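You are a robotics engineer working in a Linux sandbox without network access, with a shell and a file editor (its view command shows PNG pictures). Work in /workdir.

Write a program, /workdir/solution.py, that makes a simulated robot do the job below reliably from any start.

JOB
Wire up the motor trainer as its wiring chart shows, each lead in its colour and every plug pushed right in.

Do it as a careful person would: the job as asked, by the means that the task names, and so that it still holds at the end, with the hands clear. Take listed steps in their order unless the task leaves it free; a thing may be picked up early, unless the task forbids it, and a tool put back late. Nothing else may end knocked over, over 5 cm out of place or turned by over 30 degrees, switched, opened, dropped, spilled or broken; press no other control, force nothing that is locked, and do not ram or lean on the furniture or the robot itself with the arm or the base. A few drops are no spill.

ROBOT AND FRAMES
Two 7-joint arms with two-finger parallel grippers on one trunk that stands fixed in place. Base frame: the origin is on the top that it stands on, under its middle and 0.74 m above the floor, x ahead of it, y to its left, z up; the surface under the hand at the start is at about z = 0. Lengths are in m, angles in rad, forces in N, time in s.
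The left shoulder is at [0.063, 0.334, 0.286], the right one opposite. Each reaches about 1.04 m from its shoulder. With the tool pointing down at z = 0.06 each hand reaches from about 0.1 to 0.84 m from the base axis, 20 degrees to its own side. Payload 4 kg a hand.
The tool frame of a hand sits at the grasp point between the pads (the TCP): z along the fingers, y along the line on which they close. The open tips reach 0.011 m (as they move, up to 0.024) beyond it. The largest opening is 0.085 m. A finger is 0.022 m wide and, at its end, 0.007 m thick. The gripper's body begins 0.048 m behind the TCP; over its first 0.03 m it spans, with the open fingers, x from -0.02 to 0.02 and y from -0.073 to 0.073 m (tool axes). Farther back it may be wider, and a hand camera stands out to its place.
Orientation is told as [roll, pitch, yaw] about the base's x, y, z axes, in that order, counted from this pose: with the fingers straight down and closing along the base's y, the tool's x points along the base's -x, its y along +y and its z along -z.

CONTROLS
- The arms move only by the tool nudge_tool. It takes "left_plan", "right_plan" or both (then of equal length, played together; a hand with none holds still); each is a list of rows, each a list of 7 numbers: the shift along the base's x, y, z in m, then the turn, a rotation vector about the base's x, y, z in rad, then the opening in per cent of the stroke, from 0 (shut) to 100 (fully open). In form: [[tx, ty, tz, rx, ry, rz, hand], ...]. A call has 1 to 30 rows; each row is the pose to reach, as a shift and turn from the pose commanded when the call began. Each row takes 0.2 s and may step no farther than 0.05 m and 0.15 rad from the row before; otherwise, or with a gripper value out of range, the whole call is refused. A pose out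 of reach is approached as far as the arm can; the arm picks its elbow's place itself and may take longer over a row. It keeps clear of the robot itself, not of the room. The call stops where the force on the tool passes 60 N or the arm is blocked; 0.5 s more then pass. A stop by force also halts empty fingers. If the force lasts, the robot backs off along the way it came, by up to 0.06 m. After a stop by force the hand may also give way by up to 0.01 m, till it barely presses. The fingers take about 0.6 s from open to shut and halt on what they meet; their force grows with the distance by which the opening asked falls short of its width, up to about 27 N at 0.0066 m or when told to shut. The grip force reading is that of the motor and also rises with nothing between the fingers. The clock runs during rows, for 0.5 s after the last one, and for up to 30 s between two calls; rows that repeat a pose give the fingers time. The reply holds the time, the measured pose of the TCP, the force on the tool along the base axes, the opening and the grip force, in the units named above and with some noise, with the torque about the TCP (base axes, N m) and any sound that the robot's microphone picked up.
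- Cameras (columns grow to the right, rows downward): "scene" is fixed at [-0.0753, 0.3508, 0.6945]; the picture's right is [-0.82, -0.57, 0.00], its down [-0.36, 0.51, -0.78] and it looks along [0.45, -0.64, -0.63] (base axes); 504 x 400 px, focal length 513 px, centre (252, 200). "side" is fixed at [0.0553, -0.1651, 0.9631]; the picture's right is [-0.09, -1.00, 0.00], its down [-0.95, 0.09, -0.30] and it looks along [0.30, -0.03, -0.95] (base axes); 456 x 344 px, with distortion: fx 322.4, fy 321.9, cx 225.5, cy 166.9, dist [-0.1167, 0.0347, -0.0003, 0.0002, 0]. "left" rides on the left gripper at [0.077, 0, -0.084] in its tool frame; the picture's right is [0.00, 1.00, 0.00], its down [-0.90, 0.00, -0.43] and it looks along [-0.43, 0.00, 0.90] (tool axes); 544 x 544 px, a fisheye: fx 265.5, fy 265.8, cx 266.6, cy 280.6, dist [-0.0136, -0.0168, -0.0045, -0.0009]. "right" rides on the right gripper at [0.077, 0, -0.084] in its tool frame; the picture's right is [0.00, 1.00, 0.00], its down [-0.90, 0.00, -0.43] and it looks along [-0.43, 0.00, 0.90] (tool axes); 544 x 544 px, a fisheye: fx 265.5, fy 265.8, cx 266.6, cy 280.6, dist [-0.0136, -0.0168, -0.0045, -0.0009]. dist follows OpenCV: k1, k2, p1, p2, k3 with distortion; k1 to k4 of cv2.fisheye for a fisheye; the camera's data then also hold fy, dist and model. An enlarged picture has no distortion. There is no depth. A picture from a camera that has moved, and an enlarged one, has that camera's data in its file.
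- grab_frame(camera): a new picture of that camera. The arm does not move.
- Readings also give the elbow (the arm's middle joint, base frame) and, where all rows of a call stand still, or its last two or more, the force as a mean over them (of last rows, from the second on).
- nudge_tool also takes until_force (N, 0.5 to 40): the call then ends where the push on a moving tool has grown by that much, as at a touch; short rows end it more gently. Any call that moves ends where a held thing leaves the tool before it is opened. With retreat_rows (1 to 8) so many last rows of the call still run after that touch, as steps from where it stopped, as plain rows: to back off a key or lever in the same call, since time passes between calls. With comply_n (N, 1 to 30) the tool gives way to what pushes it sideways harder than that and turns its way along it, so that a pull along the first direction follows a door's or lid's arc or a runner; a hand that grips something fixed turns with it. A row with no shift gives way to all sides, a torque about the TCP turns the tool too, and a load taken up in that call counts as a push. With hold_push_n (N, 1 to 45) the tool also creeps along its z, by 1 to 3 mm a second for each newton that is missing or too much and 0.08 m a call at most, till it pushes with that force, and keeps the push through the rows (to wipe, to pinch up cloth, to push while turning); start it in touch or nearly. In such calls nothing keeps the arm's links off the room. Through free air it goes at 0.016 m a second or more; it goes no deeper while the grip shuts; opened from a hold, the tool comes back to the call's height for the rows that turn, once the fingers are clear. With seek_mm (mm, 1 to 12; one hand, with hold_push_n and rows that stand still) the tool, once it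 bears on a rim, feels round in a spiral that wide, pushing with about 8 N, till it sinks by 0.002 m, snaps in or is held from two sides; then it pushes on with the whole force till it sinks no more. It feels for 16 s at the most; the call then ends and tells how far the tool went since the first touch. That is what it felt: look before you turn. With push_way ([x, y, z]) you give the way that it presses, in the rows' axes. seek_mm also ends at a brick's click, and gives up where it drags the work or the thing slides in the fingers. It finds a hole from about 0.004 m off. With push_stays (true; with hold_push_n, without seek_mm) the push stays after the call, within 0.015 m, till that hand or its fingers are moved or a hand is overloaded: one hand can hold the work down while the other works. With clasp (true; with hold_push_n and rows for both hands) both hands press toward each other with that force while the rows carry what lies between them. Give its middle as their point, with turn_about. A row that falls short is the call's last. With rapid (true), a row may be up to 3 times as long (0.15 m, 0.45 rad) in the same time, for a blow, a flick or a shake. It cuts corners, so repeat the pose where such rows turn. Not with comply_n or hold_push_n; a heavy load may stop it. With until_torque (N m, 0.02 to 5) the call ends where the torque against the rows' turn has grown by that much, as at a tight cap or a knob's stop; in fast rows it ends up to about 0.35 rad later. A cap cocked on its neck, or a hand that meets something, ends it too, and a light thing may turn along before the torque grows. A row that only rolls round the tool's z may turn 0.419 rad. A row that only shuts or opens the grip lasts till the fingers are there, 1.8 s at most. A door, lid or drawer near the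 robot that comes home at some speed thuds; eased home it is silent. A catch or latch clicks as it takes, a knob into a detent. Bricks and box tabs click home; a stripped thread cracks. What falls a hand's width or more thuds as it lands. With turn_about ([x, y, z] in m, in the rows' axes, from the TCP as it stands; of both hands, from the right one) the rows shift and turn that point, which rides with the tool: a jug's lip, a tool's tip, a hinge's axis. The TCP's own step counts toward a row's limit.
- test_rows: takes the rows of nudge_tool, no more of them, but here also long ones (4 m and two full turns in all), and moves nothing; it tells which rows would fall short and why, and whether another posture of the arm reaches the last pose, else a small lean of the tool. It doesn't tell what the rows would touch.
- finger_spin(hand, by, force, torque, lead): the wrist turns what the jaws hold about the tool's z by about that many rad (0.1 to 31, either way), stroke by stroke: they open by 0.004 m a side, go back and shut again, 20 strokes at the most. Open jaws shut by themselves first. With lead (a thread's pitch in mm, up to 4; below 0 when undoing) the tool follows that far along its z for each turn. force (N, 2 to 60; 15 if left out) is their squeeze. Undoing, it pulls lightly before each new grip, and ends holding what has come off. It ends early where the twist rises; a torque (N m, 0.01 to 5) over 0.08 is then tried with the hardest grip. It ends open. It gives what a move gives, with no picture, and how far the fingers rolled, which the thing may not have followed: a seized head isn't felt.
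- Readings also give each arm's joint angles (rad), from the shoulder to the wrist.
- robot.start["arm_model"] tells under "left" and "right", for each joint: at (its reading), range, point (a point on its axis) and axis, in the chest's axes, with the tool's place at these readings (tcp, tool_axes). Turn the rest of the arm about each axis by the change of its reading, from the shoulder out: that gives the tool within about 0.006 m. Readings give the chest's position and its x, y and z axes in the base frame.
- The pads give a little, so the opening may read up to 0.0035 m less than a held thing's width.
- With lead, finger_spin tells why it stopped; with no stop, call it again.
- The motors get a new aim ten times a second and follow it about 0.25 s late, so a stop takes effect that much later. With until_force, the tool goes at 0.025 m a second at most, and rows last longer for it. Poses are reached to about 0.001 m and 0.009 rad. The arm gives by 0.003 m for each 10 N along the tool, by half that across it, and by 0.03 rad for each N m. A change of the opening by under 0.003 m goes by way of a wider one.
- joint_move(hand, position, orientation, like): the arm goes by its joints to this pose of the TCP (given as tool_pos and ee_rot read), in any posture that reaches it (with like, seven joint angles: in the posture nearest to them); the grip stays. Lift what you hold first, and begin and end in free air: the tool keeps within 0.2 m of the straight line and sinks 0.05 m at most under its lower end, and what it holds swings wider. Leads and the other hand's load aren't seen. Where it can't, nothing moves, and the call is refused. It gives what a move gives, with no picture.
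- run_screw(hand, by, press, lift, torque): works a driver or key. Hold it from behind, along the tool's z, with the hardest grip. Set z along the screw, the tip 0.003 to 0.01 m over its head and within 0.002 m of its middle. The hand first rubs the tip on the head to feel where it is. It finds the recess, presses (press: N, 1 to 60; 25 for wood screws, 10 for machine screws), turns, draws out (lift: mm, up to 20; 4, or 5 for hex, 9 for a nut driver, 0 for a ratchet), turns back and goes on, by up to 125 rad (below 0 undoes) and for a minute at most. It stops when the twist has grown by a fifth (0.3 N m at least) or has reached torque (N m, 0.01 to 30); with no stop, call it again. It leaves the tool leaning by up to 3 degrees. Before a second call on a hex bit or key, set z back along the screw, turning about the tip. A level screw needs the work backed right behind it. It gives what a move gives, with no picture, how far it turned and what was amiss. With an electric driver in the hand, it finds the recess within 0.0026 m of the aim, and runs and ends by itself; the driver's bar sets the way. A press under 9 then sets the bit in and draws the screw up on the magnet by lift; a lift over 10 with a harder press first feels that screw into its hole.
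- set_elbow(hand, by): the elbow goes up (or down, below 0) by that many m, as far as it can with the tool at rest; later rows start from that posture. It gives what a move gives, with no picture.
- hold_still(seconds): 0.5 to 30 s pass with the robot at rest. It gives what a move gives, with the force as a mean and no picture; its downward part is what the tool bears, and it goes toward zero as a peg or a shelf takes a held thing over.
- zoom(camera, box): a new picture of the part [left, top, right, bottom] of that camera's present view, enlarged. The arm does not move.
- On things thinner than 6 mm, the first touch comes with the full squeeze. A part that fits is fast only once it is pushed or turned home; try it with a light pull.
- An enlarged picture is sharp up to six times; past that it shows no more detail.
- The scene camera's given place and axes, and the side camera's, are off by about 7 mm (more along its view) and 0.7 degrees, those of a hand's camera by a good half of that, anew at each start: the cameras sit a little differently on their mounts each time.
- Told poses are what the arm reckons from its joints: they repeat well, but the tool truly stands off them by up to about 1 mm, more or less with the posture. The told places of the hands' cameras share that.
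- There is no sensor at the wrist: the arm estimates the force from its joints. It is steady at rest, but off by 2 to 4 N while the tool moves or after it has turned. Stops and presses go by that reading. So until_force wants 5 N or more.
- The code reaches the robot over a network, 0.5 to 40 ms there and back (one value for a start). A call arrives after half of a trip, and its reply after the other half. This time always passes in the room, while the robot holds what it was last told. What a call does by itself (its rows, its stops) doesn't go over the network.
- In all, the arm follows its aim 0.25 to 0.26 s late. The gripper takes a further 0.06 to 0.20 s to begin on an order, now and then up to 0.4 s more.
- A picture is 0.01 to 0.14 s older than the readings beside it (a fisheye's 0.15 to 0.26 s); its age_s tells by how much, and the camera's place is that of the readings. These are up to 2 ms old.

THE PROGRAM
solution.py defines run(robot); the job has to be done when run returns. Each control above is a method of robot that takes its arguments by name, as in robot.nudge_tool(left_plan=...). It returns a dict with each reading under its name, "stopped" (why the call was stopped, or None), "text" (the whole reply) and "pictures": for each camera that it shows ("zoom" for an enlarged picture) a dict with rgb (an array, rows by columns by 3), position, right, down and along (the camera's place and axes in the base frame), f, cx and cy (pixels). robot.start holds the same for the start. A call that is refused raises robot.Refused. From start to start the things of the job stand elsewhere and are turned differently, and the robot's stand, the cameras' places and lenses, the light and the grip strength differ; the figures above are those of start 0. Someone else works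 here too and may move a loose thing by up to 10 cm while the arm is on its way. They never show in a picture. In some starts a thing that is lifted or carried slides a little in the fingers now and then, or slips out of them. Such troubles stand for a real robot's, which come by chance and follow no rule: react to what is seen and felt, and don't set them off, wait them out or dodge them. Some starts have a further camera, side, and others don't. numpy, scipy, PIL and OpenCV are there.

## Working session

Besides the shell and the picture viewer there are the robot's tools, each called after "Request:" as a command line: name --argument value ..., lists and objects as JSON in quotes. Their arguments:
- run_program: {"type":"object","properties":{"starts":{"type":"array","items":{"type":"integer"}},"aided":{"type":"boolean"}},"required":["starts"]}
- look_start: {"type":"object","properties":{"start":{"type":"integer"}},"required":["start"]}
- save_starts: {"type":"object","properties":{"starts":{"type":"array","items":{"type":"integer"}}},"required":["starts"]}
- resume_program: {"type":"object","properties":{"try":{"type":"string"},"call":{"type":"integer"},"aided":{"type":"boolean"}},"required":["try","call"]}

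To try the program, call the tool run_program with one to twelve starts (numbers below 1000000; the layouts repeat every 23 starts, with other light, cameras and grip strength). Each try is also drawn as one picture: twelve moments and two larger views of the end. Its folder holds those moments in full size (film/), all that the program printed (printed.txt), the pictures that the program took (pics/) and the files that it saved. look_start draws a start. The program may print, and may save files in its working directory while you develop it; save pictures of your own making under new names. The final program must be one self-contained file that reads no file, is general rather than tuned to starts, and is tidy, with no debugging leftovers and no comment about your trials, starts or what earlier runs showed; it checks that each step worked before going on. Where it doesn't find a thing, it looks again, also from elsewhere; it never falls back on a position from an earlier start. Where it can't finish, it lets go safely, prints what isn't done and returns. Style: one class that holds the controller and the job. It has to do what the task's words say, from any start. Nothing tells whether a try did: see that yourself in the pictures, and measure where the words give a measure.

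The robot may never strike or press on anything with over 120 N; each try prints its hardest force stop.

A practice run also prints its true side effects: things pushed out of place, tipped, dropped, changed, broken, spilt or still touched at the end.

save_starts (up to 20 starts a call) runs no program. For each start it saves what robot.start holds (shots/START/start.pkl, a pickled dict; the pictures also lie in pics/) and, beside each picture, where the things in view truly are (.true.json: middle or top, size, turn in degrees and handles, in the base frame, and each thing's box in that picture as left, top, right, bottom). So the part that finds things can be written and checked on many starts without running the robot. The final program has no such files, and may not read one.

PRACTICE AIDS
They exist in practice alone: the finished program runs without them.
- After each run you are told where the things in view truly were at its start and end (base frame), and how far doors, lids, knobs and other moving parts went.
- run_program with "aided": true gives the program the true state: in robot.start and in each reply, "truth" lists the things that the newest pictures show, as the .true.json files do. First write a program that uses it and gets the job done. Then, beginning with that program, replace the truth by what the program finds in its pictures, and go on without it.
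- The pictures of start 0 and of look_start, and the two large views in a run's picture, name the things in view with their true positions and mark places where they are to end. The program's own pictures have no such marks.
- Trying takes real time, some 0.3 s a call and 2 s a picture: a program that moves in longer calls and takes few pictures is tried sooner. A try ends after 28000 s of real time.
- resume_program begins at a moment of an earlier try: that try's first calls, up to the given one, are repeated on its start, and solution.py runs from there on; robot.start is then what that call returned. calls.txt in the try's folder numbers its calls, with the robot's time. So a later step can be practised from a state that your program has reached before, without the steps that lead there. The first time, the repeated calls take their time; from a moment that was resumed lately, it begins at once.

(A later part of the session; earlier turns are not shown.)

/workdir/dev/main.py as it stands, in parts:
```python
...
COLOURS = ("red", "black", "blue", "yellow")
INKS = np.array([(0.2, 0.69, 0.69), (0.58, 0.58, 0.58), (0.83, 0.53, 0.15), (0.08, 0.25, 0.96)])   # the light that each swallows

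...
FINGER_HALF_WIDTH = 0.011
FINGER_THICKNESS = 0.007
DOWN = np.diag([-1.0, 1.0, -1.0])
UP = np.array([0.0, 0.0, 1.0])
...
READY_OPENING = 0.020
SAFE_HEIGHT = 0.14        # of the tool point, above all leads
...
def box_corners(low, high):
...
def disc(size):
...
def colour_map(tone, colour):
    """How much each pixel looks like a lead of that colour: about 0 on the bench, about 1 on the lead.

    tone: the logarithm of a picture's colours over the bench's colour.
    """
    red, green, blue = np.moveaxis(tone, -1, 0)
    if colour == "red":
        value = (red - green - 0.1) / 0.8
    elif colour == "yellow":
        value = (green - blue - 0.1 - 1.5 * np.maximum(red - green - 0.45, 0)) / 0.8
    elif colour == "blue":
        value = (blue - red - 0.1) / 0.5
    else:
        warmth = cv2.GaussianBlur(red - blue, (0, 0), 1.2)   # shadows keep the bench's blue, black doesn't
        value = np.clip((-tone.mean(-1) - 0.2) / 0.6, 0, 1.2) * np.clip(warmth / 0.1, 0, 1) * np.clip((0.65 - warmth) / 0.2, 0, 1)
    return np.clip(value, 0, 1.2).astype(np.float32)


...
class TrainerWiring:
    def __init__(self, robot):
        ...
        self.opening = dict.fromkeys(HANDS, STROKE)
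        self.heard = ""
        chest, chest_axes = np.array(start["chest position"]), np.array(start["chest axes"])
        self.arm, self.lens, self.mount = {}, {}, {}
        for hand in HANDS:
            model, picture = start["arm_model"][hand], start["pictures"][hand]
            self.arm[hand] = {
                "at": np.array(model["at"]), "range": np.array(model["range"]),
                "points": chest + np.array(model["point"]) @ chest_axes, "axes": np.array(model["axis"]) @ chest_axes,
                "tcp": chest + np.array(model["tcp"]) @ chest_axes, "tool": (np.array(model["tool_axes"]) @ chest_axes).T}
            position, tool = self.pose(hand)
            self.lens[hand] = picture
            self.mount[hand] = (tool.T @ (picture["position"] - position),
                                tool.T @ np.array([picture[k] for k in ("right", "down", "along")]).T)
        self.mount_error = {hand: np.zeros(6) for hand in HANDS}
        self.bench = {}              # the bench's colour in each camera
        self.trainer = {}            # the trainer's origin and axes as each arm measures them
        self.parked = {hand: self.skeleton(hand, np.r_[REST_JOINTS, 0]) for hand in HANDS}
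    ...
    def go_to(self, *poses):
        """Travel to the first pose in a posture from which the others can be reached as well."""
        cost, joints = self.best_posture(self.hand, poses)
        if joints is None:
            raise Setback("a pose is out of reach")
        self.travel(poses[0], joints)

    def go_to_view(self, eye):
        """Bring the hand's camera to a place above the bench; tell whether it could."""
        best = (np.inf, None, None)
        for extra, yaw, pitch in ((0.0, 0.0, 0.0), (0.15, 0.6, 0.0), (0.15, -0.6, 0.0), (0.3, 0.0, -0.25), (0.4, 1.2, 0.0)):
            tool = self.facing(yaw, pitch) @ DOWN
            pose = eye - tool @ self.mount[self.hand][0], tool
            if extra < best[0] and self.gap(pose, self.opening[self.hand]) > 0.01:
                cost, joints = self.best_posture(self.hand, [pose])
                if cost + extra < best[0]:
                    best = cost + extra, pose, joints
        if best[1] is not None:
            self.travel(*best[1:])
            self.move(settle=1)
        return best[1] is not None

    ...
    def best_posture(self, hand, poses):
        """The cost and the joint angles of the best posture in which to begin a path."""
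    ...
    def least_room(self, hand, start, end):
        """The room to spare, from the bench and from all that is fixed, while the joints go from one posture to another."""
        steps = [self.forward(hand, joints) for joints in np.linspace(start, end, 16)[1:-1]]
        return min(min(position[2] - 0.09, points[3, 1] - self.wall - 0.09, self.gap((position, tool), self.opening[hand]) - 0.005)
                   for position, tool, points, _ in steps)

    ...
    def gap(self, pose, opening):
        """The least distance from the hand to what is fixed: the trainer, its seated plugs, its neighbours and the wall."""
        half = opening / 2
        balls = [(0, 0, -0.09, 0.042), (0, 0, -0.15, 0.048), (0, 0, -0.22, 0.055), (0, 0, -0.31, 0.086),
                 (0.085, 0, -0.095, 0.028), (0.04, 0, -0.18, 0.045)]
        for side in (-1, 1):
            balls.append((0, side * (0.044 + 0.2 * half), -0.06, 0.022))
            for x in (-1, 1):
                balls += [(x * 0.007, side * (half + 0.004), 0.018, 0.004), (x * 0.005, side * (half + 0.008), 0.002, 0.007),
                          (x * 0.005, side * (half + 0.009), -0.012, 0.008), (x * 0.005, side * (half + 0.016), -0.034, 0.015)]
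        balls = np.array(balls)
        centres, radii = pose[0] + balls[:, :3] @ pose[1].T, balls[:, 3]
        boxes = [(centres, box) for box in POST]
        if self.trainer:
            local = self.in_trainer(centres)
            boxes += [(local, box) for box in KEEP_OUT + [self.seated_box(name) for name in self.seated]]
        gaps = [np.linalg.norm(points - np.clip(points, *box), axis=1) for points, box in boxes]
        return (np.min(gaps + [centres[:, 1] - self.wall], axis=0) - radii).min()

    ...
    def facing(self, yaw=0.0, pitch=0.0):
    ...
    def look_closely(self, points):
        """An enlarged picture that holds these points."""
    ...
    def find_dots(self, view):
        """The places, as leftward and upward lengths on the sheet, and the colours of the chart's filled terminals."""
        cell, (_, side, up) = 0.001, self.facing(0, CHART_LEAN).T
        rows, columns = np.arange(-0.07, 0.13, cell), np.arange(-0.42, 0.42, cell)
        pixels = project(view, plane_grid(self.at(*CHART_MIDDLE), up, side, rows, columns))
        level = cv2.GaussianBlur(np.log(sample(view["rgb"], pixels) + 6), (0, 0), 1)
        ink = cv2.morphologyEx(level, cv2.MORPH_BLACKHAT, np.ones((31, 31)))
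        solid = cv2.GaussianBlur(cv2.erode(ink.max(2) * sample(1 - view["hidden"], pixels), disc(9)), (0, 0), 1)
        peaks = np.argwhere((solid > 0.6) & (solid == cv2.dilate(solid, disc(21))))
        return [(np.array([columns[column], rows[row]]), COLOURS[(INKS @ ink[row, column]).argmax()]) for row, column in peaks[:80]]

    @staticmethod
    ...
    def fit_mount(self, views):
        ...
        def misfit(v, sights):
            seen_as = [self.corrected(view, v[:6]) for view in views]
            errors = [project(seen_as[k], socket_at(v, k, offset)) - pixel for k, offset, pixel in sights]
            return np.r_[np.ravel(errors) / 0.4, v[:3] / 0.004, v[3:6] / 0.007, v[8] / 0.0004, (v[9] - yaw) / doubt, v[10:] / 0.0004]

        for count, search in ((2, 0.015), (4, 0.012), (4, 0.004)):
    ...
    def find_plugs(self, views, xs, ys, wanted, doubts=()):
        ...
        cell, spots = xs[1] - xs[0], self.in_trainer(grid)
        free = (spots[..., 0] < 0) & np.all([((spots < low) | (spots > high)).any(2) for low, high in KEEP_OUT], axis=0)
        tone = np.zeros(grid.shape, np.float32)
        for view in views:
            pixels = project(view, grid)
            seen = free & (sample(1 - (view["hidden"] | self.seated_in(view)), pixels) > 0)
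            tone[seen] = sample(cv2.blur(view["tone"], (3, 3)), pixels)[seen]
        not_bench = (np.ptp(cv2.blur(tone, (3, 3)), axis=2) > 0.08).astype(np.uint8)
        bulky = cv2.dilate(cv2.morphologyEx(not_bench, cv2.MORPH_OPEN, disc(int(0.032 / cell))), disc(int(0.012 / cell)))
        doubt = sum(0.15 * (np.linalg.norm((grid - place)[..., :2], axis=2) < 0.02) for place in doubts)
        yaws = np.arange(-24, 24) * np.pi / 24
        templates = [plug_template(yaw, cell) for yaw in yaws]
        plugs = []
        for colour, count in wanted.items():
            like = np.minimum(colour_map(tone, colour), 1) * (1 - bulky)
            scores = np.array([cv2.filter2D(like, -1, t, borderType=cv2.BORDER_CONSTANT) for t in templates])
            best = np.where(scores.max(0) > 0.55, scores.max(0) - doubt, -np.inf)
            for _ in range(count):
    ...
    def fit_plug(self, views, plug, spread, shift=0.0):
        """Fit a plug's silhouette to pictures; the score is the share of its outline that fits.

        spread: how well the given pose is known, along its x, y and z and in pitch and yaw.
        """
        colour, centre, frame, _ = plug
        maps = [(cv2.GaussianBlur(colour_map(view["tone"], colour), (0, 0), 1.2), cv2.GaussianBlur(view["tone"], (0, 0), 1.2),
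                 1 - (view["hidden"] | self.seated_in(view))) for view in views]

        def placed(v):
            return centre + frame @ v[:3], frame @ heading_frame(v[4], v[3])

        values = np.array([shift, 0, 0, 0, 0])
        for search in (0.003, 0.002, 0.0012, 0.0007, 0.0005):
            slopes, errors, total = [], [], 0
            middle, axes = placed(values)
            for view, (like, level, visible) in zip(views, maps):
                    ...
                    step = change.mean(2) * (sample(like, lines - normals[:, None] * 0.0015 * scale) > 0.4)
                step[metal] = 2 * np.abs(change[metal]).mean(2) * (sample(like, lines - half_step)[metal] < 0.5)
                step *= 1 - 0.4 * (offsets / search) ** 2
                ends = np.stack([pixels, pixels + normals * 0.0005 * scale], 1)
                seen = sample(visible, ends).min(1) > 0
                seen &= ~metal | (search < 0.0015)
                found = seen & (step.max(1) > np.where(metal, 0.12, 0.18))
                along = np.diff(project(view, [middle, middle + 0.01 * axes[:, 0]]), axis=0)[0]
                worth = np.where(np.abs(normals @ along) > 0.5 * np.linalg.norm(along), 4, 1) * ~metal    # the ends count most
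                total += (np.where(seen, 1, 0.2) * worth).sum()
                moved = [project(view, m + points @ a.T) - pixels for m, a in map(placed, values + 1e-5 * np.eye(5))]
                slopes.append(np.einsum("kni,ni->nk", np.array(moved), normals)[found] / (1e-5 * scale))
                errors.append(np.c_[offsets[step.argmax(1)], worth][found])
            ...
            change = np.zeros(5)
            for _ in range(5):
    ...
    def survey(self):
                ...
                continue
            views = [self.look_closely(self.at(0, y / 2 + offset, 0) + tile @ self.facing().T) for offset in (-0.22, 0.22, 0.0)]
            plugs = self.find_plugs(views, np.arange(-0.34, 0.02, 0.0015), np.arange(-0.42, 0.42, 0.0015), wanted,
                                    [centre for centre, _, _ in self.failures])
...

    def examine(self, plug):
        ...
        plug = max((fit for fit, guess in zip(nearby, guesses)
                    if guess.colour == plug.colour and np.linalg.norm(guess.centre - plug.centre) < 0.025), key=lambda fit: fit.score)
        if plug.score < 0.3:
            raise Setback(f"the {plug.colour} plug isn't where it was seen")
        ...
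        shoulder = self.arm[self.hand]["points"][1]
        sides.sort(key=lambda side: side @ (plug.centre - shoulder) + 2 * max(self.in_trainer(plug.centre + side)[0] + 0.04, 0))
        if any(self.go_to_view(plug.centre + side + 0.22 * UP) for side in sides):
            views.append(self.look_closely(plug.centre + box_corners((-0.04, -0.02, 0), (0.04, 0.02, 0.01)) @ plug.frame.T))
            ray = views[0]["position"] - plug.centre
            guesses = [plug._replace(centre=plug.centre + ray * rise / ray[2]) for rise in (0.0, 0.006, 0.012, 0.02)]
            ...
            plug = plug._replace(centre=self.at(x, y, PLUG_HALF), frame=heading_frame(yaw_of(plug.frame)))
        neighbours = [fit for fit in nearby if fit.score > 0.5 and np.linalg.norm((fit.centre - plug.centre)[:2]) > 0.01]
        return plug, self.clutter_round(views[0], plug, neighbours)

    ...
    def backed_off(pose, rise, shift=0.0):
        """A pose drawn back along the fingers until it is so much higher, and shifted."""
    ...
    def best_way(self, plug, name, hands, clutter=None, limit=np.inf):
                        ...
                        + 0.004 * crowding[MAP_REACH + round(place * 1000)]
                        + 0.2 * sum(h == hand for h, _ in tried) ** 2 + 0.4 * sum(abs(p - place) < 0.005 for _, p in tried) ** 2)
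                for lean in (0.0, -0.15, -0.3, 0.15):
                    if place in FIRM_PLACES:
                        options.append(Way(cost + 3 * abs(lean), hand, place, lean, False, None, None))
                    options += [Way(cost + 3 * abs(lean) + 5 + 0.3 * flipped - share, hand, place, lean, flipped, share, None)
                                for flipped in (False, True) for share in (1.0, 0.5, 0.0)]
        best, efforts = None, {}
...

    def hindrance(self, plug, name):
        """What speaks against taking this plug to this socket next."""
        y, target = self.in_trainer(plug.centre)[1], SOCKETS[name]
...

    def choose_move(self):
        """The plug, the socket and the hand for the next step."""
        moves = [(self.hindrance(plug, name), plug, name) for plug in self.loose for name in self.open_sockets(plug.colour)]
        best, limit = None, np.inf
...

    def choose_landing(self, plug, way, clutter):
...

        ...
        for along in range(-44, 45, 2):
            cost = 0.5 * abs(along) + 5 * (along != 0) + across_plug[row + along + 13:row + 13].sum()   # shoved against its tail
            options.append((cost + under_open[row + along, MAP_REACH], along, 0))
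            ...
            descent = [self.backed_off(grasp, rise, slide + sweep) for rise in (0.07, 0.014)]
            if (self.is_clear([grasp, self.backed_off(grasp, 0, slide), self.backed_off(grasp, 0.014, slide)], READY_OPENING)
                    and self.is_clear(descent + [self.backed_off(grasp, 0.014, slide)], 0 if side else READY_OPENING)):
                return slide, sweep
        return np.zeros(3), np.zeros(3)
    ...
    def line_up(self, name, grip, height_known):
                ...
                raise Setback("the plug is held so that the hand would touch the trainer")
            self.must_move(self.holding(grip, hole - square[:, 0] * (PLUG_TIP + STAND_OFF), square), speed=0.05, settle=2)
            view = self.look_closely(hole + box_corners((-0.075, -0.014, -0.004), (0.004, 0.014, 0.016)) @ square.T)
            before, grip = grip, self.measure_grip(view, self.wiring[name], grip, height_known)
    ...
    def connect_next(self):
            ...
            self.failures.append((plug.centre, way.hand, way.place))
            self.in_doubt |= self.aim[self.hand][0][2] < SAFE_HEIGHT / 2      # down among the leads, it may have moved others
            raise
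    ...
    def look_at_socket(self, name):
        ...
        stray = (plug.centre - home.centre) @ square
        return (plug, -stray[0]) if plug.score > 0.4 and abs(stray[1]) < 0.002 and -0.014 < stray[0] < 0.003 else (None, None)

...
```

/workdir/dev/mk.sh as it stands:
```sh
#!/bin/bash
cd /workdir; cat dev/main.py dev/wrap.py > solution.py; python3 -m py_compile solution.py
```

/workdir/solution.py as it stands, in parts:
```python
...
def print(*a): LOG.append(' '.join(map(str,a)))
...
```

```bash
cd /workdir; cp dev/main.py dev/main_022.py; cat > dev/tidy.py <<'E'
import ast
s=open('dev/main_022.py').read()
def rep(a,b):
    global s
    assert s.count(a)==1,(s.count(a),a)
    s=s.replace(a,b)
rep('''INKS = np.array([(0.2, 0.69, 0.69), (0.58, 0.58, 0.58), (0.83, 0.53, 0.15), (0.08, 0.25, 0.96)])   # the light that each swallows''',
'''# The red, green and blue light that each colour's ink swallows.
INKS = np.array([(0.2, 0.69, 0.69), (0.58, 0.58, 0.58), (0.83, 0.53, 0.15), (0.08, 0.25, 0.96)])''')
rep('''        value = np.clip((-tone.mean(-1) - 0.2) / 0.6, 0, 1.2) * np.clip(warmth / 0.1, 0, 1) * np.clip((0.65 - warmth) / 0.2, 0, 1)''',
'''        value = (np.clip((-tone.mean(-1) - 0.2) / 0.6, 0, 1.2)
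                 * np.clip(warmth / 0.1, 0, 1) * np.clip((0.65 - warmth) / 0.2, 0, 1))''')
rep('''@ chest_axes, "tool": (np''','''@ chest_axes,
                "tool": (np''')
rep('''(0.15, -0.6, 0.0), (0.3, 0.0, -0.25)''','''(0.15, -0.6, 0.0),
                                  (0.3, 0.0, -0.25)''')
rep('''"""The room to spare, from the bench and from all that is fixed, while the joints go from one posture to another."""''',
'''"""The room to spare, from the bench and from all that is fixed, on the way from one posture to another."""''')
rep('''self.wall - 0.09, self.gap((position''','''self.wall - 0.09,
                       self.gap((position''')
rep('''"""The least distance from the hand to what is fixed: the trainer, its seated plugs, its neighbours and the wall."""''',
'''"""The hand's least distance to what is fixed: the trainer, its seated plugs, its neighbours and the wall."""''')
rep('''0.018, 0.004), (x * 0.005''','''0.018, 0.004),
                          (x * 0.005''')
rep('''-0.012, 0.008), (x * 0.005''','''-0.012, 0.008),
                          (x * 0.005''')
rep('''.argmax()]) for row, column in peaks[:80]]''','''.argmax()])
                for row, column in peaks[:80]]''')
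rep('''v[3:6] / 0.007, v[8] / 0.0004''','''v[3:6] / 0.007,
                         v[8] / 0.0004''')
rep('''disc(int(0.032 / cell))), disc(int(0.012''','''disc(int(0.032 / cell))),
                           disc(int(0.012''')
rep('''colour), (0, 0), 1.2), cv2.GaussianBlur(view["tone"], (0, 0), 1.2),
''','''colour), (0, 0), 1.2),
                 cv2.GaussianBlur(view["tone"], (0, 0), 1.2),
''')
rep('''                worth = np.where(np.abs(normals @ along) > 0.5 * np.linalg.norm(along), 4, 1) * ~metal    # the ends count most''',
'''                # The plug's ends count most: they tell where it lies along its axis.
                worth = np.where(np.abs(normals @ along) > 0.5 * np.linalg.norm(along), 4, 1) * ~metal''')
rep('''self.facing().T) for offset in (-0.22''','''self.facing().T)
                     for offset in (-0.22''')
rep('''< 0.025), key=lambda fit: fit.score)''','''< 0.025),
                   key=lambda fit: fit.score)''')
rep('''(plug.centre - shoulder) + 2 * max(''','''(plug.centre - shoulder)
                   + 2 * max(''')
rep('''            views.append(self.look_closely(plug.centre + box_corners((-0.04, -0.02, 0), (0.04, 0.02, 0.01)) @ plug.frame.T))''',
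'''            views.append(self.look_closely(
                plug.centre + box_corners((-0.04, -0.02, 0), (0.04, 0.02, 0.01)) @ plug.frame.T))''')
rep('''[fit for fit in nearby if fit.score > 0.5''','''[fit for fit in nearby
                      if fit.score > 0.5''')
rep('''in tried) ** 2 + 0.4 * sum(''','''in tried) ** 2
                        + 0.4 * sum(''')
rep('''0.3 * flipped - share, hand, place''','''0.3 * flipped - share,
                                    hand, place''')
rep('''plug, name) for plug in self.loose for name''','''plug, name)
                 for plug in self.loose for name''')
rep('''            cost = 0.5 * abs(along) + 5 * (along != 0) + across_plug[row + along + 13:row + 13].sum()   # shoved against its tail''',
'''            # What lies on the way from behind gets shoved against the plug's tail.
            cost = 0.5 * abs(along) + 5 * (along != 0) + across_plug[row + along + 13:row + 13].sum()''')
rep('''self.backed_off(grasp, 0.014, slide)], READY_OPENING)
''','''self.backed_off(grasp, 0.014, slide)],
                              READY_OPENING)
''')
rep('''square), speed=0.05, settle=2)''','''square),
                           speed=0.05, settle=2)''')
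rep('''            self.in_doubt |= self.aim[self.hand][0][2] < SAFE_HEIGHT / 2      # down among the leads, it may have moved others''',
'''            # A hand that is down among the leads may have moved others.
            self.in_doubt |= self.aim[self.hand][0][2] < SAFE_HEIGHT / 2''')
def body(src):
    t=ast.parse(src)
    for n in ast.walk(t):
        if isinstance(n,(ast.FunctionDef,ast.ClassDef,ast.Module)) and ast.get_docstring(n): n.body=n.body[1:] or [ast.Pass()]
    return ast.dump(t)
print('same logic after wrapping:',body(s)==body(open('dev/main_022.py').read()))
rep('''FINGER_THICKNESS = 0.007\n''','')
rep('''        cost, joints = self.best_posture(self.hand, poses)
''','''        joints = self.best_posture(self.hand, poses)[1]
''')
rep('''        return (plug, -stray[0]) if plug.score > 0.4 and abs(stray[1]) < 0.002 and -0.014 < stray[0] < 0.003 else (None, None)''',
'''        if plug.score > 0.4 and abs(stray[1]) < 0.002 and -0.014 < stray[0] < 0.003:
            return plug, -stray[0]
        return None, None''')
open('dev/main.py','w').write(s); ast.parse(s)
E
python dev/tidy.py; awk 'length>120{print NR": "$0}' dev/main.py; diff dev/main_022.py dev/main.py | grep -c '^[<>]'; bash dev/mk.sh; wc -l solution.py
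```

```text
same logic after wrapping: True
83
1413 solution.py
```

Request:
run_program --starts '[569597,874313,15967,684861,72737,274988,942434,298529,181706,373243,417833,824015]'

```text
start 569597: the program ran to its end; ended at 387 s after 246 calls; force stops 0; side effects: none; picture: runs/023_start569597/film.png
truly, at the start (base frame, m): black lead middle [0.138, 0.041, 0.003]; black plug middle [0.231, 0.08, 0.006], turned -83.0 degrees; black plug middle [0.237, 0.026, 0.006], turned -83.0 degrees; red lead middle [0.134, -0.112, 0.003]; red plug middle [0.222, -0.067, 0.006], turned -74.0 degrees; red plug middle [0.232, -0.1, 0.006], turned -71.0 degrees; blue lead middle [0.151, -0.182, 0.003]; blue plug middle [0.249, -0.167, 0.006], turned -94.0 degrees; blue plug middle [0.245, -0.217, 0.006], turned -98.0 degrees; yellow lead middle [0.195, -0.313, 0.003]; yellow plug middle [0.295, -0.315, 0.006], turned -107.0 degrees; yellow plug middle [0.28, -0.367, 0.006], turned -107.0 degrees; wiring chart middle [0.54, -0.02, 0.133], turned -89.0 degrees; training arm turntable middle [0.275, 0.234, 0.079], turned to 40.0 degrees (shut -60.0, open 60.0); blue upper arm middle [0.248, 0.267, 0.131], turned to 43.0 degrees (shut 30.0, open 120.0)
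truly, at the end (base frame, m): black lead middle [0.238, -0.07, 0.021]; black plug middle [0.332, -0.025, 0.036], turned -90.0 degrees; black plug middle [0.332, -0.115, 0.036], turned -90.0 degrees; red lead middle [0.238, -0.035, 0.02]; red plug middle [0.332, 0.01, 0.036], turned -90.0 degrees; red plug middle [0.332, -0.08, 0.036], turned -90.0 degrees; blue lead middle [0.237, -0.217, 0.02]; blue plug middle [0.332, -0.19, 0.036], turned -90.0 degrees; blue plug middle [0.332, -0.245, 0.036], turned -90.0 degrees; yellow lead middle [0.24, -0.217, 0.023]; yellow plug middle [0.332, -0.155, 0.036], turned -90.0 degrees; yellow plug middle [0.332, -0.28, 0.036], turned -90.0 degrees
truly, parts that move: training arm turntable turns from -60 (shut) to 60 (open) degrees: 40 at the start, 40 to 40 on the way, 40 at the end; blue upper arm turns from 30 (shut) to 120 (open) degrees: 43 at the start, 43 to 43 on the way, 43 at the end; green forearm turns from -105 (shut) to 20 (open) degrees: -96 at the start, -96 to -96 on the way, -96 at the end
all eight plugs are in | seeks 0 pops 0 refused 0 leant 0

start 874313: the program ran to its end; ended at 378 s after 248 calls; force stops 0; side effects: none; picture: runs/023_start874313/film.png
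truly, at the start (base frame, m): black lead middle [0.165, 0.044, 0.003]; black plug middle [0.26, 0.076, 0.006], turned -87.0 degrees; black plug middle [0.263, 0.022, 0.006], turned -87.0 degrees; red lead middle [0.199, -0.077, 0.003]; red plug middle [0.292, -0.038, 0.006], turned -83.0 degrees; red plug middle [0.299, -0.091, 0.006], turned -83.0 degrees; blue lead middle [0.236, -0.165, 0.003]; blue plug middle [0.33, -0.13, 0.006], turned -85.0 degrees; blue plug middle [0.335, -0.184, 0.006], turned -85.0 degrees; yellow lead middle [0.22, -0.333, 0.003]; yellow plug middle [0.298, -0.27, 0.006], turned -67.0 degrees; yellow plug middle [0.319, -0.32, 0.006], turned -67.0 degrees; wiring chart middle [0.589, -0.099, 0.133], turned -90.0 degrees; training arm turntable middle [0.325, 0.284, 0.079], turned to 40.0 degrees (shut -60.0, open 60.0); blue upper arm middle [0.298, 0.317, 0.131], turned to 43.0 degrees (shut 30.0, open 120.0); green forearm middle [0.267, 0.354, 0.163], turned to -96.0 degrees (shut -105.0, open 20.0)
truly, at the end (base frame, m): black lead middle [0.289, -0.011, 0.021]; black plug middle [0.382, 0.025, 0.036], turned -90.0 degrees; black plug middle [0.382, -0.065, 0.036], turned -90.0 degrees; red lead middle [0.29, 0.003, 0.02]; red plug middle [0.382, 0.06, 0.036], turned -90.0 degrees; red plug middle [0.382, -0.03, 0.036], turned -90.0 degrees; blue lead middle [0.287, -0.168, 0.019]; blue plug middle [0.382, -0.14, 0.036], turned -90.0 degrees; blue plug middle [0.382, -0.195, 0.036], turned -90.0 degrees; yellow lead middle [0.29, -0.167, 0.023]; yellow plug middle [0.382, -0.105, 0.036], turned -90.0 degrees; yellow plug middle [0.382, -0.23, 0.036], turned -90.0 degrees
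truly, parts that move: training arm turntable turns from -60 (shut) to 60 (open) degrees: 40 at the start, 40 to 40 on the way, 40 at the end; blue upper arm turns from 30 (shut) to 120 (open) degrees: 43 at the start, 43 to 43 on the way, 43 at the end; green forearm turns from -105 (shut) to 20 (open) degrees: -96 at the start, -96 to -96 on the way, -96 at the end
all eight plugs are in | seeks 0 pops 0 refused 0 leant 0

start 15967: the program ran to its end; ended at 432 s after 277 calls; force stops 0; side effects: none; picture: runs/023_start15967/film.png
truly, at the start (base frame, m): black lead middle [0.25, 0.038, 0.003]; black plug middle [0.343, 0.076, 0.006], turned -83.0 degrees; black plug middle [0.349, 0.022, 0.006], turned -83.0 degrees; red lead middle [0.171, -0.056, 0.003]; red plug middle [0.265, -0.02, 0.006], turned -85.0 degrees; red plug middle [0.27, -0.074, 0.006], turned -85.0 degrees; blue lead middle [0.231, -0.177, 0.003]; blue plug middle [0.327, -0.148, 0.006], turned -88.0 degrees; blue plug middle [0.328, -0.202, 0.006], turned -88.0 degrees; yellow lead middle [0.167, -0.238, 0.003]; yellow plug middle [0.268, -0.239, 0.006], turned -106.0 degrees; yellow plug middle [0.253, -0.291, 0.006], turned -106.0 degrees; wiring chart middle [0.598, -0.056, 0.133], turned -89.0 degrees; training arm turntable middle [0.325, 0.284, 0.079], turned to 40.0 degrees (shut -60.0, open 60.0)
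truly, at the end (base frame, m): black lead middle [0.289, -0.012, 0.021]; black plug middle [0.382, 0.025, 0.036], turned -90.0 degrees; black plug middle [0.382, -0.065, 0.036], turned -90.0 degrees; red lead middle [0.295, 0.004, 0.019]; red plug middle [0.382, 0.06, 0.036], turned -90.0 degrees; red plug middle [0.382, -0.03, 0.036], turned -90.0 degrees; blue lead middle [0.287, -0.167, 0.02]; blue plug middle [0.382, -0.14, 0.036], turned -90.0 degrees; blue plug middle [0.382, -0.195, 0.036], turned -90.0 degrees; yellow lead middle [0.29, -0.167, 0.022]; yellow plug middle [0.382, -0.105, 0.036], turned -90.0 degrees; yellow plug middle [0.382, -0.23, 0.036], turned -90.0 degrees
truly, parts that move: training arm turntable turns from -60 (shut) to 60 (open) degrees: 40 at the start, 40 to 40 on the way, 40 at the end; blue upper arm turns from 30 (shut) to 120 (open) degrees: 43 at the start, 43 to 43 on the way, 43 at the end; green forearm turns from -105 (shut) to 20 (open) degrees: -96 at the start, -96 to -96 on the way, -96 at the end
setback: the black plug had to be set aside first
all eight plugs are in | seeks 0 pops 0 refused 0 leant 0

start 684861: the program ran to its end; ended at 431 s after 298 calls; force stops 0; side effects: none; picture: runs/023_start684861/film.png
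truly, at the start (base frame, m): black lead middle [0.188, 0.119, 0.003]; black plug middle [0.288, 0.129, 0.006], turned -100.0 degrees; black plug middle [0.279, 0.076, 0.006], turned -100.0 degrees; red lead middle [0.25, 0.041, 0.003]; red plug middle [0.349, 0.065, 0.006], turned -95.0 degrees; red plug middle [0.344, 0.011, 0.006], turned -95.0 degrees; blue lead middle [0.204, -0.106, 0.003]; blue plug middle [0.304, -0.098, 0.006], turned -101.0 degrees; blue plug middle [0.294, -0.151, 0.006], turned -101.0 degrees; yellow lead middle [0.209, -0.227, 0.003]; yellow plug middle [0.308, -0.21, 0.006], turned -96.0 degrees; yellow plug middle [0.302, -0.264, 0.006], turned -96.0 degrees; wiring chart middle [0.599, -0.086, 0.133], turned -89.0 degrees; blue upper arm middle [0.298, 0.317, 0.131], turned to 43.0 degrees (shut 30.0, open 120.0); training arm turntable middle [0.325, 0.284, 0.079], turned to 40.0 degrees (shut -60.0, open 60.0); green forearm middle [0.267, 0.354, 0.163], turned to -96.0 degrees (shut -105.0, open 20.0)
truly, at the end (base frame, m): black lead middle [0.288, -0.02, 0.021]; black plug middle [0.382, 0.025, 0.036], turned -90.0 degrees; black plug middle [0.382, -0.065, 0.036], turned -90.0 degrees; red lead middle [0.288, 0.01, 0.02]; red plug middle [0.382, 0.06, 0.036], turned -90.0 degrees; red plug middle [0.382, -0.03, 0.036], turned -90.0 degrees; blue lead middle [0.288, -0.165, 0.017]; blue plug middle [0.382, -0.14, 0.036], turned -90.0 degrees; blue plug middle [0.382, -0.195, 0.036], turned -90.0 degrees; yellow lead middle [0.29, -0.167, 0.021]; yellow plug middle [0.382, -0.105, 0.036], turned -90.0 degrees; yellow plug middle [0.382, -0.23, 0.036], turned -90.0 degrees
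truly, parts that move: blue upper arm turns from 30 (shut) to 120 (open) degrees: 43 at the start, 43 to 43 on the way, 43 at the end; training arm turntable turns from -60 (shut) to 60 (open) degrees: 40 at the start, 40 to 40 on the way, 40 at the end; green forearm turns from -105 (shut) to 20 (open) degrees: -96 at the start, -96 to -96 on the way, -96 at the end; orange claw turns from -80 (shut) to 80 (open) degrees: 45 at the start, 45 to 45 on the way, 45 at the end
setback: the fingers met something beside the plug
the blue plug stands out of M1
all eight plugs are in | seeks 0 pops 0 refused 0 leant 0

start 72737: the program ran to its end; ended at 387 s after 250 calls; force stops 0; side effects: none; picture: runs/023_start72737/film.png
truly, at the start (base frame, m): black lead middle [0.194, 0.117, 0.003]; black plug middle [0.29, 0.144, 0.006], turned -90.0 degrees; black plug middle [0.29, 0.09, 0.006], turned -90.0 degrees; red lead middle [0.187, -0.004, 0.003]; red plug middle [0.282, -0.036, 0.006], turned -124.0 degrees; red plug middle [0.252, -0.081, 0.006], turned -124.0 degrees; blue lead middle [0.155, -0.16, 0.003]; blue plug middle [0.254, -0.14, 0.006], turned -94.0 degrees; blue plug middle [0.25, -0.193, 0.006], turned -94.0 degrees; yellow lead middle [0.177, -0.35, 0.003]; yellow plug middle [0.248, -0.278, 0.006], turned -60.0 degrees; yellow plug middle [0.275, -0.325, 0.006], turned -60.0 degrees; wiring chart middle [0.547, -0.095, 0.133], turned -90.0 degrees; training arm turntable middle [0.275, 0.284, 0.079], turned to 40.0 degrees (shut -60.0, open 60.0); blue upper arm middle [0.248, 0.317, 0.131], turned to 43.0 degrees (shut 30.0, open 120.0)
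truly, at the end (base frame, m): black lead middle [0.238, -0.02, 0.021]; black plug middle [0.332, 0.025, 0.036], turned -90.0 degrees; black plug middle [0.332, -0.065, 0.036], turned -90.0 degrees; red lead middle [0.238, 0.015, 0.019]; red plug middle [0.332, 0.06, 0.036], turned -90.0 degrees; red plug middle [0.332, -0.03, 0.036], turned -90.0 degrees; blue lead middle [0.237, -0.167, 0.02]; blue plug middle [0.332, -0.14, 0.036], turned -90.0 degrees; blue plug middle [0.332, -0.195, 0.036], turned -90.0 degrees; yellow lead middle [0.24, -0.167, 0.023]; yellow plug middle [0.332, -0.105, 0.036], turned -90.0 degrees; yellow plug middle [0.332, -0.23, 0.036], turned -90.0 degrees
truly, parts that move: training arm turntable turns from -60 (shut) to 60 (open) degrees: 40 at the start, 40 to 40 on the way, 40 at the end; blue upper arm turns from 30 (shut) to 120 (open) degrees: 43 at the start, 43 to 43 on the way, 43 at the end; green forearm turns from -105 (shut) to 20 (open) degrees: -96 at the start, -96 to -96 on the way, -96 at the end; orange claw turns from -80 (shut) to 80 (open) degrees: 45 at the start, 45 to 45 on the way, 45 at the end
all eight plugs are in | seeks 0 pops 0 refused 0 leant 0

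start 274988: the program ran to its end; ended at 359 s after 251 calls; force stops 0; side effects: none; picture: runs/023_start274988/film.png
truly, at the start (base frame, m): black lead middle [0.266, 0.006, 0.003]; black plug middle [0.357, 0.05, 0.006], turned -80.0 degrees; black plug middle [0.366, -0.004, 0.006], turned -80.0 degrees; red lead middle [0.251, -0.13, 0.004]; red plug middle [0.327, -0.063, 0.006], turned -64.0 degrees; red plug middle [0.35, -0.113, 0.006], turned -65.0 degrees; blue lead middle [0.286, -0.188, 0.004]; blue plug middle [0.386, -0.175, 0.006], turned -97.0 degrees; blue plug middle [0.378, -0.229, 0.006], turned -100.0 degrees; yellow lead middle [0.292, -0.409, 0.003]; yellow plug middle [0.367, -0.341, 0.006], turned -63.0 degrees; yellow plug middle [0.391, -0.389, 0.006], turned -63.0 degrees; wiring chart middle [0.647, -0.145, 0.133], turned -90.0 degrees; training arm turntable middle [0.375, 0.234, 0.079], turned to 40.0 degrees (shut -60.0, open 60.0); blue upper arm middle [0.348, 0.267, 0.131], turned to 43.0 degrees (shut 30.0, open 120.0); green forearm middle [0.317, 0.304, 0.163], turned to -96.0 degrees (shut -105.0, open 20.0)
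truly, at the end (base frame, m): black lead middle [0.337, -0.07, 0.023]; black plug middle [0.432, -0.025, 0.036], turned -90.0 degrees; black plug middle [0.432, -0.115, 0.036], turned -90.0 degrees; red lead middle [0.356, -0.072, 0.024]; red plug middle [0.432, 0.01, 0.036], turned -90.0 degrees; red plug middle [0.432, -0.08, 0.036], turned -90.0 degrees; blue lead middle [0.351, -0.183, 0.02]; blue plug middle [0.432, -0.19, 0.036], turned -90.0 degrees; blue plug middle [0.432, -0.245, 0.036], turned -90.0 degrees; yellow lead middle [0.34, -0.217, 0.024]; yellow plug middle [0.432, -0.155, 0.036], turned -90.0 degrees; yellow plug middle [0.432, -0.28, 0.036], turned -90.0 degrees
truly, parts that move: training arm turntable turns from -60 (shut) to 60 (open) degrees: 40 at the start, 40 to 40 on the way, 40 at the end; blue upper arm turns from 30 (shut) to 120 (open) degrees: 43 at the start, 43 to 43 on the way, 43 at the end; green forearm turns from -105 (shut) to 20 (open) degrees: -96 at the start, -96 to -96 on the way, -96 at the end; orange claw turns from -80 (shut) to 80 (open) degrees: 45 at the start, 45 to 45 on the way, 45 at the end
all eight plugs are in | seeks 0 pops 0 refused 0 leant 0

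start 942434: the program ran to its end; ended at 362 s after 248 calls; force stops 0; side effects: none; picture: runs/023_start942434/film.png
truly, at the start (base frame, m): black lead middle [0.152, 0.036, 0.004]; black plug middle [0.249, 0.062, 0.006], turned -89.0 degrees; black plug middle [0.25, 0.009, 0.006], turned -91.0 degrees; red lead middle [0.225, 0.016, 0.003]; red plug middle [0.324, 0.029, 0.006], turned -98.0 degrees; red plug middle [0.317, -0.025, 0.006], turned -98.0 degrees; blue lead middle [0.229, -0.071, 0.003]; blue plug middle [0.329, -0.061, 0.006], turned -100.0 degrees; blue plug middle [0.32, -0.114, 0.006], turned -100.0 degrees; yellow lead middle [0.231, -0.196, 0.003]; yellow plug middle [0.329, -0.22, 0.006], turned -120.0 degrees; yellow plug middle [0.302, -0.267, 0.006], turned -120.0 degrees; wiring chart middle [0.597, -0.095, 0.133], turned -90.0 degrees; blue upper arm middle [0.298, 0.318, 0.131], turned to 43.0 degrees (shut 30.0, open 120.0); training arm turntable middle [0.325, 0.284, 0.079], turned to 40.0 degrees (shut -60.0, open 60.0); green forearm middle [0.267, 0.354, 0.163], turned to -96.0 degrees (shut -105.0, open 20.0)
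truly, at the end (base frame, m): black lead middle [0.288, -0.02, 0.022]; black plug middle [0.382, 0.025, 0.036], turned -90.0 degrees; black plug middle [0.382, -0.065, 0.036], turned -90.0 degrees; red lead middle [0.288, 0.015, 0.02]; red plug middle [0.382, 0.06, 0.036], turned -90.0 degrees; red plug middle [0.382, -0.03, 0.036], turned -90.0 degrees; blue lead middle [0.287, -0.168, 0.021]; blue plug middle [0.382, -0.14, 0.036], turned -90.0 degrees; blue plug middle [0.382, -0.195, 0.036], turned -90.0 degrees; yellow lead middle [0.291, -0.167, 0.019]; yellow plug middle [0.382, -0.105, 0.036], turned -90.0 degrees; yellow plug middle [0.382, -0.23, 0.036], turned -90.0 degrees
truly, parts that move: blue upper arm turns from 30 (shut) to 120 (open) degrees: 43 at the start, 43 to 43 on the way, 43 at the end; training arm turntable turns from -60 (shut) to 60 (open) degrees: 40 at the start, 40 to 40 on the way, 40 at the end; green forearm turns from -105 (shut) to 20 (open) degrees: -96 at the start, -96 to -96 on the way, -96 at the end; orange claw turns from -80 (shut) to 80 (open) degrees: 45 at the start, 45 to 45 on the way, 45 at the end
all eight plugs are in | seeks 0 pops 0 refused 0 leant 0

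start 298529: the program ran to its end; ended at 463 s after 321 calls; force stops 0; side effects: none; picture: runs/023_start298529/film.png
truly, at the start (base frame, m): black lead middle [0.251, 0.04, 0.003]; black plug middle [0.318, 0.115, 0.006], turned -57.0 degrees; black plug middle [0.347, 0.069, 0.006], turned -57.0 degrees; red lead middle [0.203, -0.014, 0.004]; red plug middle [0.298, 0.018, 0.006], turned -86.0 degrees; red plug middle [0.301, -0.036, 0.006], turned -87.0 degrees; blue lead middle [0.223, -0.085, 0.003]; blue plug middle [0.323, -0.094, 0.006], turned -111.0 degrees; blue plug middle [0.303, -0.145, 0.006], turned -111.0 degrees; yellow lead middle [0.19, -0.288, 0.003]; yellow plug middle [0.28, -0.244, 0.006], turned -79.0 degrees; yellow plug middle [0.29, -0.297, 0.006], turned -79.0 degrees; wiring chart middle [0.599, -0.099, 0.133], turned -90.0 degrees; blue upper arm middle [0.298, 0.317, 0.131], turned to 43.0 degrees (shut 30.0, open 120.0); training arm turntable middle [0.325, 0.284, 0.079], turned to 40.0 degrees (shut -60.0, open 60.0); green forearm middle [0.267, 0.354, 0.163], turned to -96.0 degrees (shut -105.0, open 20.0)
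truly, at the end (base frame, m): black lead middle [0.288, -0.019, 0.02]; black plug middle [0.382, 0.025, 0.036], turned -90.0 degrees; black plug middle [0.381, -0.065, 0.036], turned -90.0 degrees; red lead middle [0.294, 0.005, 0.018]; red plug middle [0.382, 0.06, 0.036], turned -90.0 degrees; red plug middle [0.382, -0.03, 0.036], turned -90.0 degrees; blue lead middle [0.287, -0.168, 0.02]; blue plug middle [0.382, -0.14, 0.036], turned -90.0 degrees; blue plug middle [0.382, -0.195, 0.036], turned -90.0 degrees; yellow lead middle [0.29, -0.167, 0.023]; yellow plug middle [0.382, -0.105, 0.036], turned -90.0 degrees; yellow plug middle [0.382, -0.23, 0.036], turned -90.0 degrees
truly, parts that move: blue upper arm turns from 30 (shut) to 120 (open) degrees: 43 at the start, 43 to 43 on the way, 43 at the end; training arm turntable turns from -60 (shut) to 60 (open) degrees: 40 at the start, 40 to 40 on the way, 40 at the end; green forearm turns from -105 (shut) to 20 (open) degrees: -96 at the start, -96 to -96 on the way, -96 at the end; orange claw turns from -80 (shut) to 80 (open) degrees: 45 at the start, 45 to 45 on the way, 45 at the end
setback: the fingers don't hold the black plug alone
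setback: the fingers met something beside the plug
all eight plugs are in | seeks 0 pops 0 refused 0 leant 0

start 181706: the program ran to its end; ended at 395 s after 268 calls; force stops 0; side effects: none; picture: runs/023_start181706/film.png
truly, at the start (base frame, m): black lead middle [0.284, 0.08, 0.003]; black plug middle [0.384, 0.074, 0.006], turned -109.0 degrees; black plug middle [0.366, 0.023, 0.006], turned -109.0 degrees; red lead middle [0.274, -0.053, 0.003]; red plug middle [0.369, -0.02, 0.006], turned -86.0 degrees; red plug middle [0.372, -0.074, 0.006], turned -86.0 degrees; blue lead middle [0.241, -0.117, 0.003]; blue plug middle [0.341, -0.123, 0.006], turned -109.0 degrees; blue plug middle [0.323, -0.174, 0.006], turned -110.0 degrees; yellow lead middle [0.29, -0.254, 0.003]; yellow plug middle [0.39, -0.24, 0.006], turned -98.0 degrees; yellow plug middle [0.382, -0.294, 0.006], turned -98.0 degrees; wiring chart middle [0.647, -0.095, 0.133], turned -90.0 degrees; training arm turntable middle [0.375, 0.284, 0.079], turned to 40.0 degrees (shut -60.0, open 60.0); blue upper arm middle [0.348, 0.317, 0.131], turned to 43.0 degrees (shut 30.0, open 120.0); green forearm middle [0.317, 0.354, 0.163], turned to -96.0 degrees (shut -105.0, open 20.0)
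truly, at the end (base frame, m): black lead middle [0.34, -0.007, 0.02]; black plug middle [0.432, 0.025, 0.036], turned -90.0 degrees; black plug middle [0.432, -0.065, 0.036], turned -90.0 degrees; red lead middle [0.338, 0.007, 0.022]; red plug middle [0.432, 0.06, 0.036], turned -90.0 degrees; red plug middle [0.432, -0.03, 0.036], turned -90.0 degrees; blue lead middle [0.34, -0.175, 0.024]; blue plug middle [0.432, -0.14, 0.036], turned -90.0 degrees; blue plug middle [0.432, -0.195, 0.036], turned -90.0 degrees; yellow lead middle [0.341, -0.172, 0.021]; yellow plug middle [0.432, -0.105, 0.036], turned -90.0 degrees; yellow plug middle [0.432, -0.23, 0.036], turned -90.0 degrees
truly, parts that move: training arm turntable turns from -60 (shut) to 60 (open) degrees: 40 at the start, 40 to 40 on the way, 40 at the end; blue upper arm turns from 30 (shut) to 120 (open) degrees: 43 at the start, 43 to 43 on the way, 43 at the end; green forearm turns from -105 (shut) to 20 (open) degrees: -96 at the start, -96 to -96 on the way, -96 at the end; orange claw turns from -80 (shut) to 80 (open) degrees: 45 at the start, 45 to 45 on the way, 45 at the end
setback: the red plug had to be set aside first
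all eight plugs are in | seeks 0 pops 0 refused 0 leant 0

start 373243: the program ran to its end; ended at 373 s after 254 calls; force stops 0; side effects: none; picture: runs/023_start373243/film.png
truly, at the start (base frame, m): black lead middle [0.162, 0.055, 0.003]; black plug middle [0.261, 0.072, 0.006], turned -96.0 degrees; black plug middle [0.256, 0.018, 0.006], turned -96.0 degrees; red lead middle [0.19, -0.034, 0.003]; red plug middle [0.289, -0.017, 0.006], turned -96.0 degrees; red plug middle [0.284, -0.07, 0.006], turned -96.0 degrees; blue lead middle [0.118, -0.118, 0.003]; blue plug middle [0.214, -0.088, 0.006], turned -88.0 degrees; blue plug middle [0.215, -0.142, 0.006], turned -88.0 degrees; yellow lead middle [0.178, -0.176, 0.003]; yellow plug middle [0.282, -0.189, 0.006], turned -126.0 degrees; yellow plug middle [0.25, -0.233, 0.006], turned -126.0 degrees; wiring chart middle [0.55, -0.076, 0.133], turned -89.0 degrees
truly, at the end (base frame, m): black lead middle [0.239, -0.01, 0.021]; black plug middle [0.332, 0.025, 0.036], turned -90.0 degrees; black plug middle [0.332, -0.065, 0.036], turned -90.0 degrees; red lead middle [0.24, 0.003, 0.02]; red plug middle [0.332, 0.06, 0.036], turned -90.0 degrees; red plug middle [0.332, -0.03, 0.036], turned -90.0 degrees; blue lead middle [0.237, -0.167, 0.022]; blue plug middle [0.332, -0.14, 0.036], turned -91.0 degrees; blue plug middle [0.332, -0.195, 0.036], turned -90.0 degrees; yellow lead middle [0.243, -0.179, 0.019]; yellow plug middle [0.332, -0.105, 0.036], turned -90.0 degrees; yellow plug middle [0.332, -0.23, 0.036], turned -90.0 degrees
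truly, parts that move: training arm turntable turns from -60 (shut) to 60 (open) degrees: 40 at the start, 40 to 40 on the way, 40 at the end; blue upper arm turns from 30 (shut) to 120 (open) degrees: 43 at the start, 43 to 43 on the way, 43 at the end; green forearm turns from -105 (shut) to 20 (open) degrees: -96 at the start, -96 to -96 on the way, -96 at the end; orange claw turns from -80 (shut) to 80 (open) degrees: 45 at the start, 45 to 45 on the way, 45 at the end
all eight plugs are in | seeks 0 pops 0 refused 0 leant 0

start 417833: the program ran to its end; ended at 377 s after 248 calls; force stops 0; side effects: none; picture: runs/023_start417833/film.png
truly, at the start (base frame, m): black lead middle [0.202, 0.107, 0.003]; black plug middle [0.303, 0.111, 0.006], turned -104.0 degrees; black plug middle [0.29, 0.058, 0.006], turned -104.0 degrees; red lead middle [0.193, -0.017, 0.003]; red plug middle [0.288, 0.015, 0.006], turned -87.0 degrees; red plug middle [0.291, -0.039, 0.006], turned -87.0 degrees; blue lead middle [0.194, -0.104, 0.003]; blue plug middle [0.294, -0.108, 0.006], turned -108.0 degrees; blue plug middle [0.278, -0.159, 0.006], turned -108.0 degrees; yellow lead middle [0.186, -0.283, 0.003]; yellow plug middle [0.267, -0.223, 0.006], turned -69.0 degrees; yellow plug middle [0.286, -0.274, 0.006], turned -69.0 degrees; wiring chart middle [0.604, -0.107, 0.133], turned -90.0 degrees; training arm turntable middle [0.325, 0.284, 0.079], turned to 40.0 degrees (shut -60.0, open 60.0); blue upper arm middle [0.298, 0.317, 0.131], turned to 43.0 degrees (shut 30.0, open 120.0); green forearm middle [0.267, 0.354, 0.163], turned to -96.0 degrees (shut -105.0, open 20.0)
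truly, at the end (base frame, m): black lead middle [0.288, -0.02, 0.022]; black plug middle [0.382, 0.025, 0.036], turned -90.0 degrees; black plug middle [0.382, -0.065, 0.036], turned -90.0 degrees; red lead middle [0.288, 0.015, 0.02]; red plug middle [0.382, 0.06, 0.036], turned -90.0 degrees; red plug middle [0.382, -0.03, 0.036], turned -90.0 degrees; blue lead middle [0.287, -0.168, 0.019]; blue plug middle [0.382, -0.14, 0.036], turned -90.0 degrees; blue plug middle [0.382, -0.195, 0.036], turned -90.0 degrees; yellow lead middle [0.29, -0.167, 0.023]; yellow plug middle [0.382, -0.105, 0.036], turned -90.0 degrees; yellow plug middle [0.382, -0.23, 0.036], turned -90.0 degrees
truly, parts that move: training arm turntable turns from -60 (shut) to 60 (open) degrees: 40 at the start, 40 to 40 on the way, 40 at the end; blue upper arm turns from 30 (shut) to 120 (open) degrees: 43 at the start, 43 to 43 on the way, 43 at the end; green forearm turns from -105 (shut) to 20 (open) degrees: -96 at the start, -96 to -96 on the way, -96 at the end; orange claw turns from -80 (shut) to 80 (open) degrees: 45 at the start, 45 to 45 on the way, 45 at the end
all eight plugs are in | seeks 0 pops 0 refused 0 leant 0

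start 824015: the program ran to its end; ended at 403 s after 252 calls; force stops 0; side effects: none; picture: runs/023_start824015/film.png
truly, at the start (base frame, m): black lead middle [0.242, 0.067, 0.003]; black plug middle [0.341, 0.084, 0.006], turned -96.0 degrees; black plug middle [0.335, 0.03, 0.006], turned -96.0 degrees; red lead middle [0.252, -0.063, 0.004]; red plug middle [0.344, -0.021, 0.006], turned -76.0 degrees; red plug middle [0.351, -0.074, 0.006], turned -82.0 degrees; blue lead middle [0.245, -0.128, 0.003]; blue plug middle [0.345, -0.121, 0.006], turned -101.0 degrees; blue plug middle [0.334, -0.174, 0.006], turned -101.0 degrees; yellow lead middle [0.292, -0.264, 0.003]; yellow plug middle [0.388, -0.293, 0.006], turned -122.0 degrees; yellow plug middle [0.36, -0.339, 0.006], turned -122.0 degrees; wiring chart middle [0.647, -0.095, 0.133], turned -90.0 degrees; training arm turntable middle [0.375, 0.284, 0.079], turned to 40.0 degrees (shut -60.0, open 60.0); blue upper arm middle [0.348, 0.317, 0.131], turned to 43.0 degrees (shut 30.0, open 120.0); green forearm middle [0.317, 0.354, 0.163], turned to -96.0 degrees (shut -105.0, open 20.0)
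truly, at the end (base frame, m): black lead middle [0.339, -0.01, 0.021]; black plug middle [0.432, 0.025, 0.036], turned -90.0 degrees; black plug middle [0.432, -0.065, 0.036], turned -90.0 degrees; red lead middle [0.34, 0.003, 0.02]; red plug middle [0.432, 0.06, 0.036], turned -90.0 degrees; red plug middle [0.432, -0.03, 0.036], turned -90.0 degrees; blue lead middle [0.337, -0.168, 0.019]; blue plug middle [0.432, -0.14, 0.036], turned -90.0 degrees; blue plug middle [0.432, -0.195, 0.036], turned -90.0 degrees; yellow lead middle [0.34, -0.167, 0.023]; yellow plug middle [0.432, -0.105, 0.036], turned -90.0 degrees; yellow plug middle [0.432, -0.23, 0.036], turned -90.0 degrees
truly, parts that move: training arm turntable turns from -60 (shut) to 60 (open) degrees: 40 at the start, 40 to 40 on the way, 40 at the end; blue upper arm turns from 30 (shut) to 120 (open) degrees: 43 at the start, 43 to 43 on the way, 43 at the end; green forearm turns from -105 (shut) to 20 (open) degrees: -96 at the start, -96 to -96 on the way, -96 at the end
all eight plugs are in | seeks 0 pops 0 refused 0 leant 0
```

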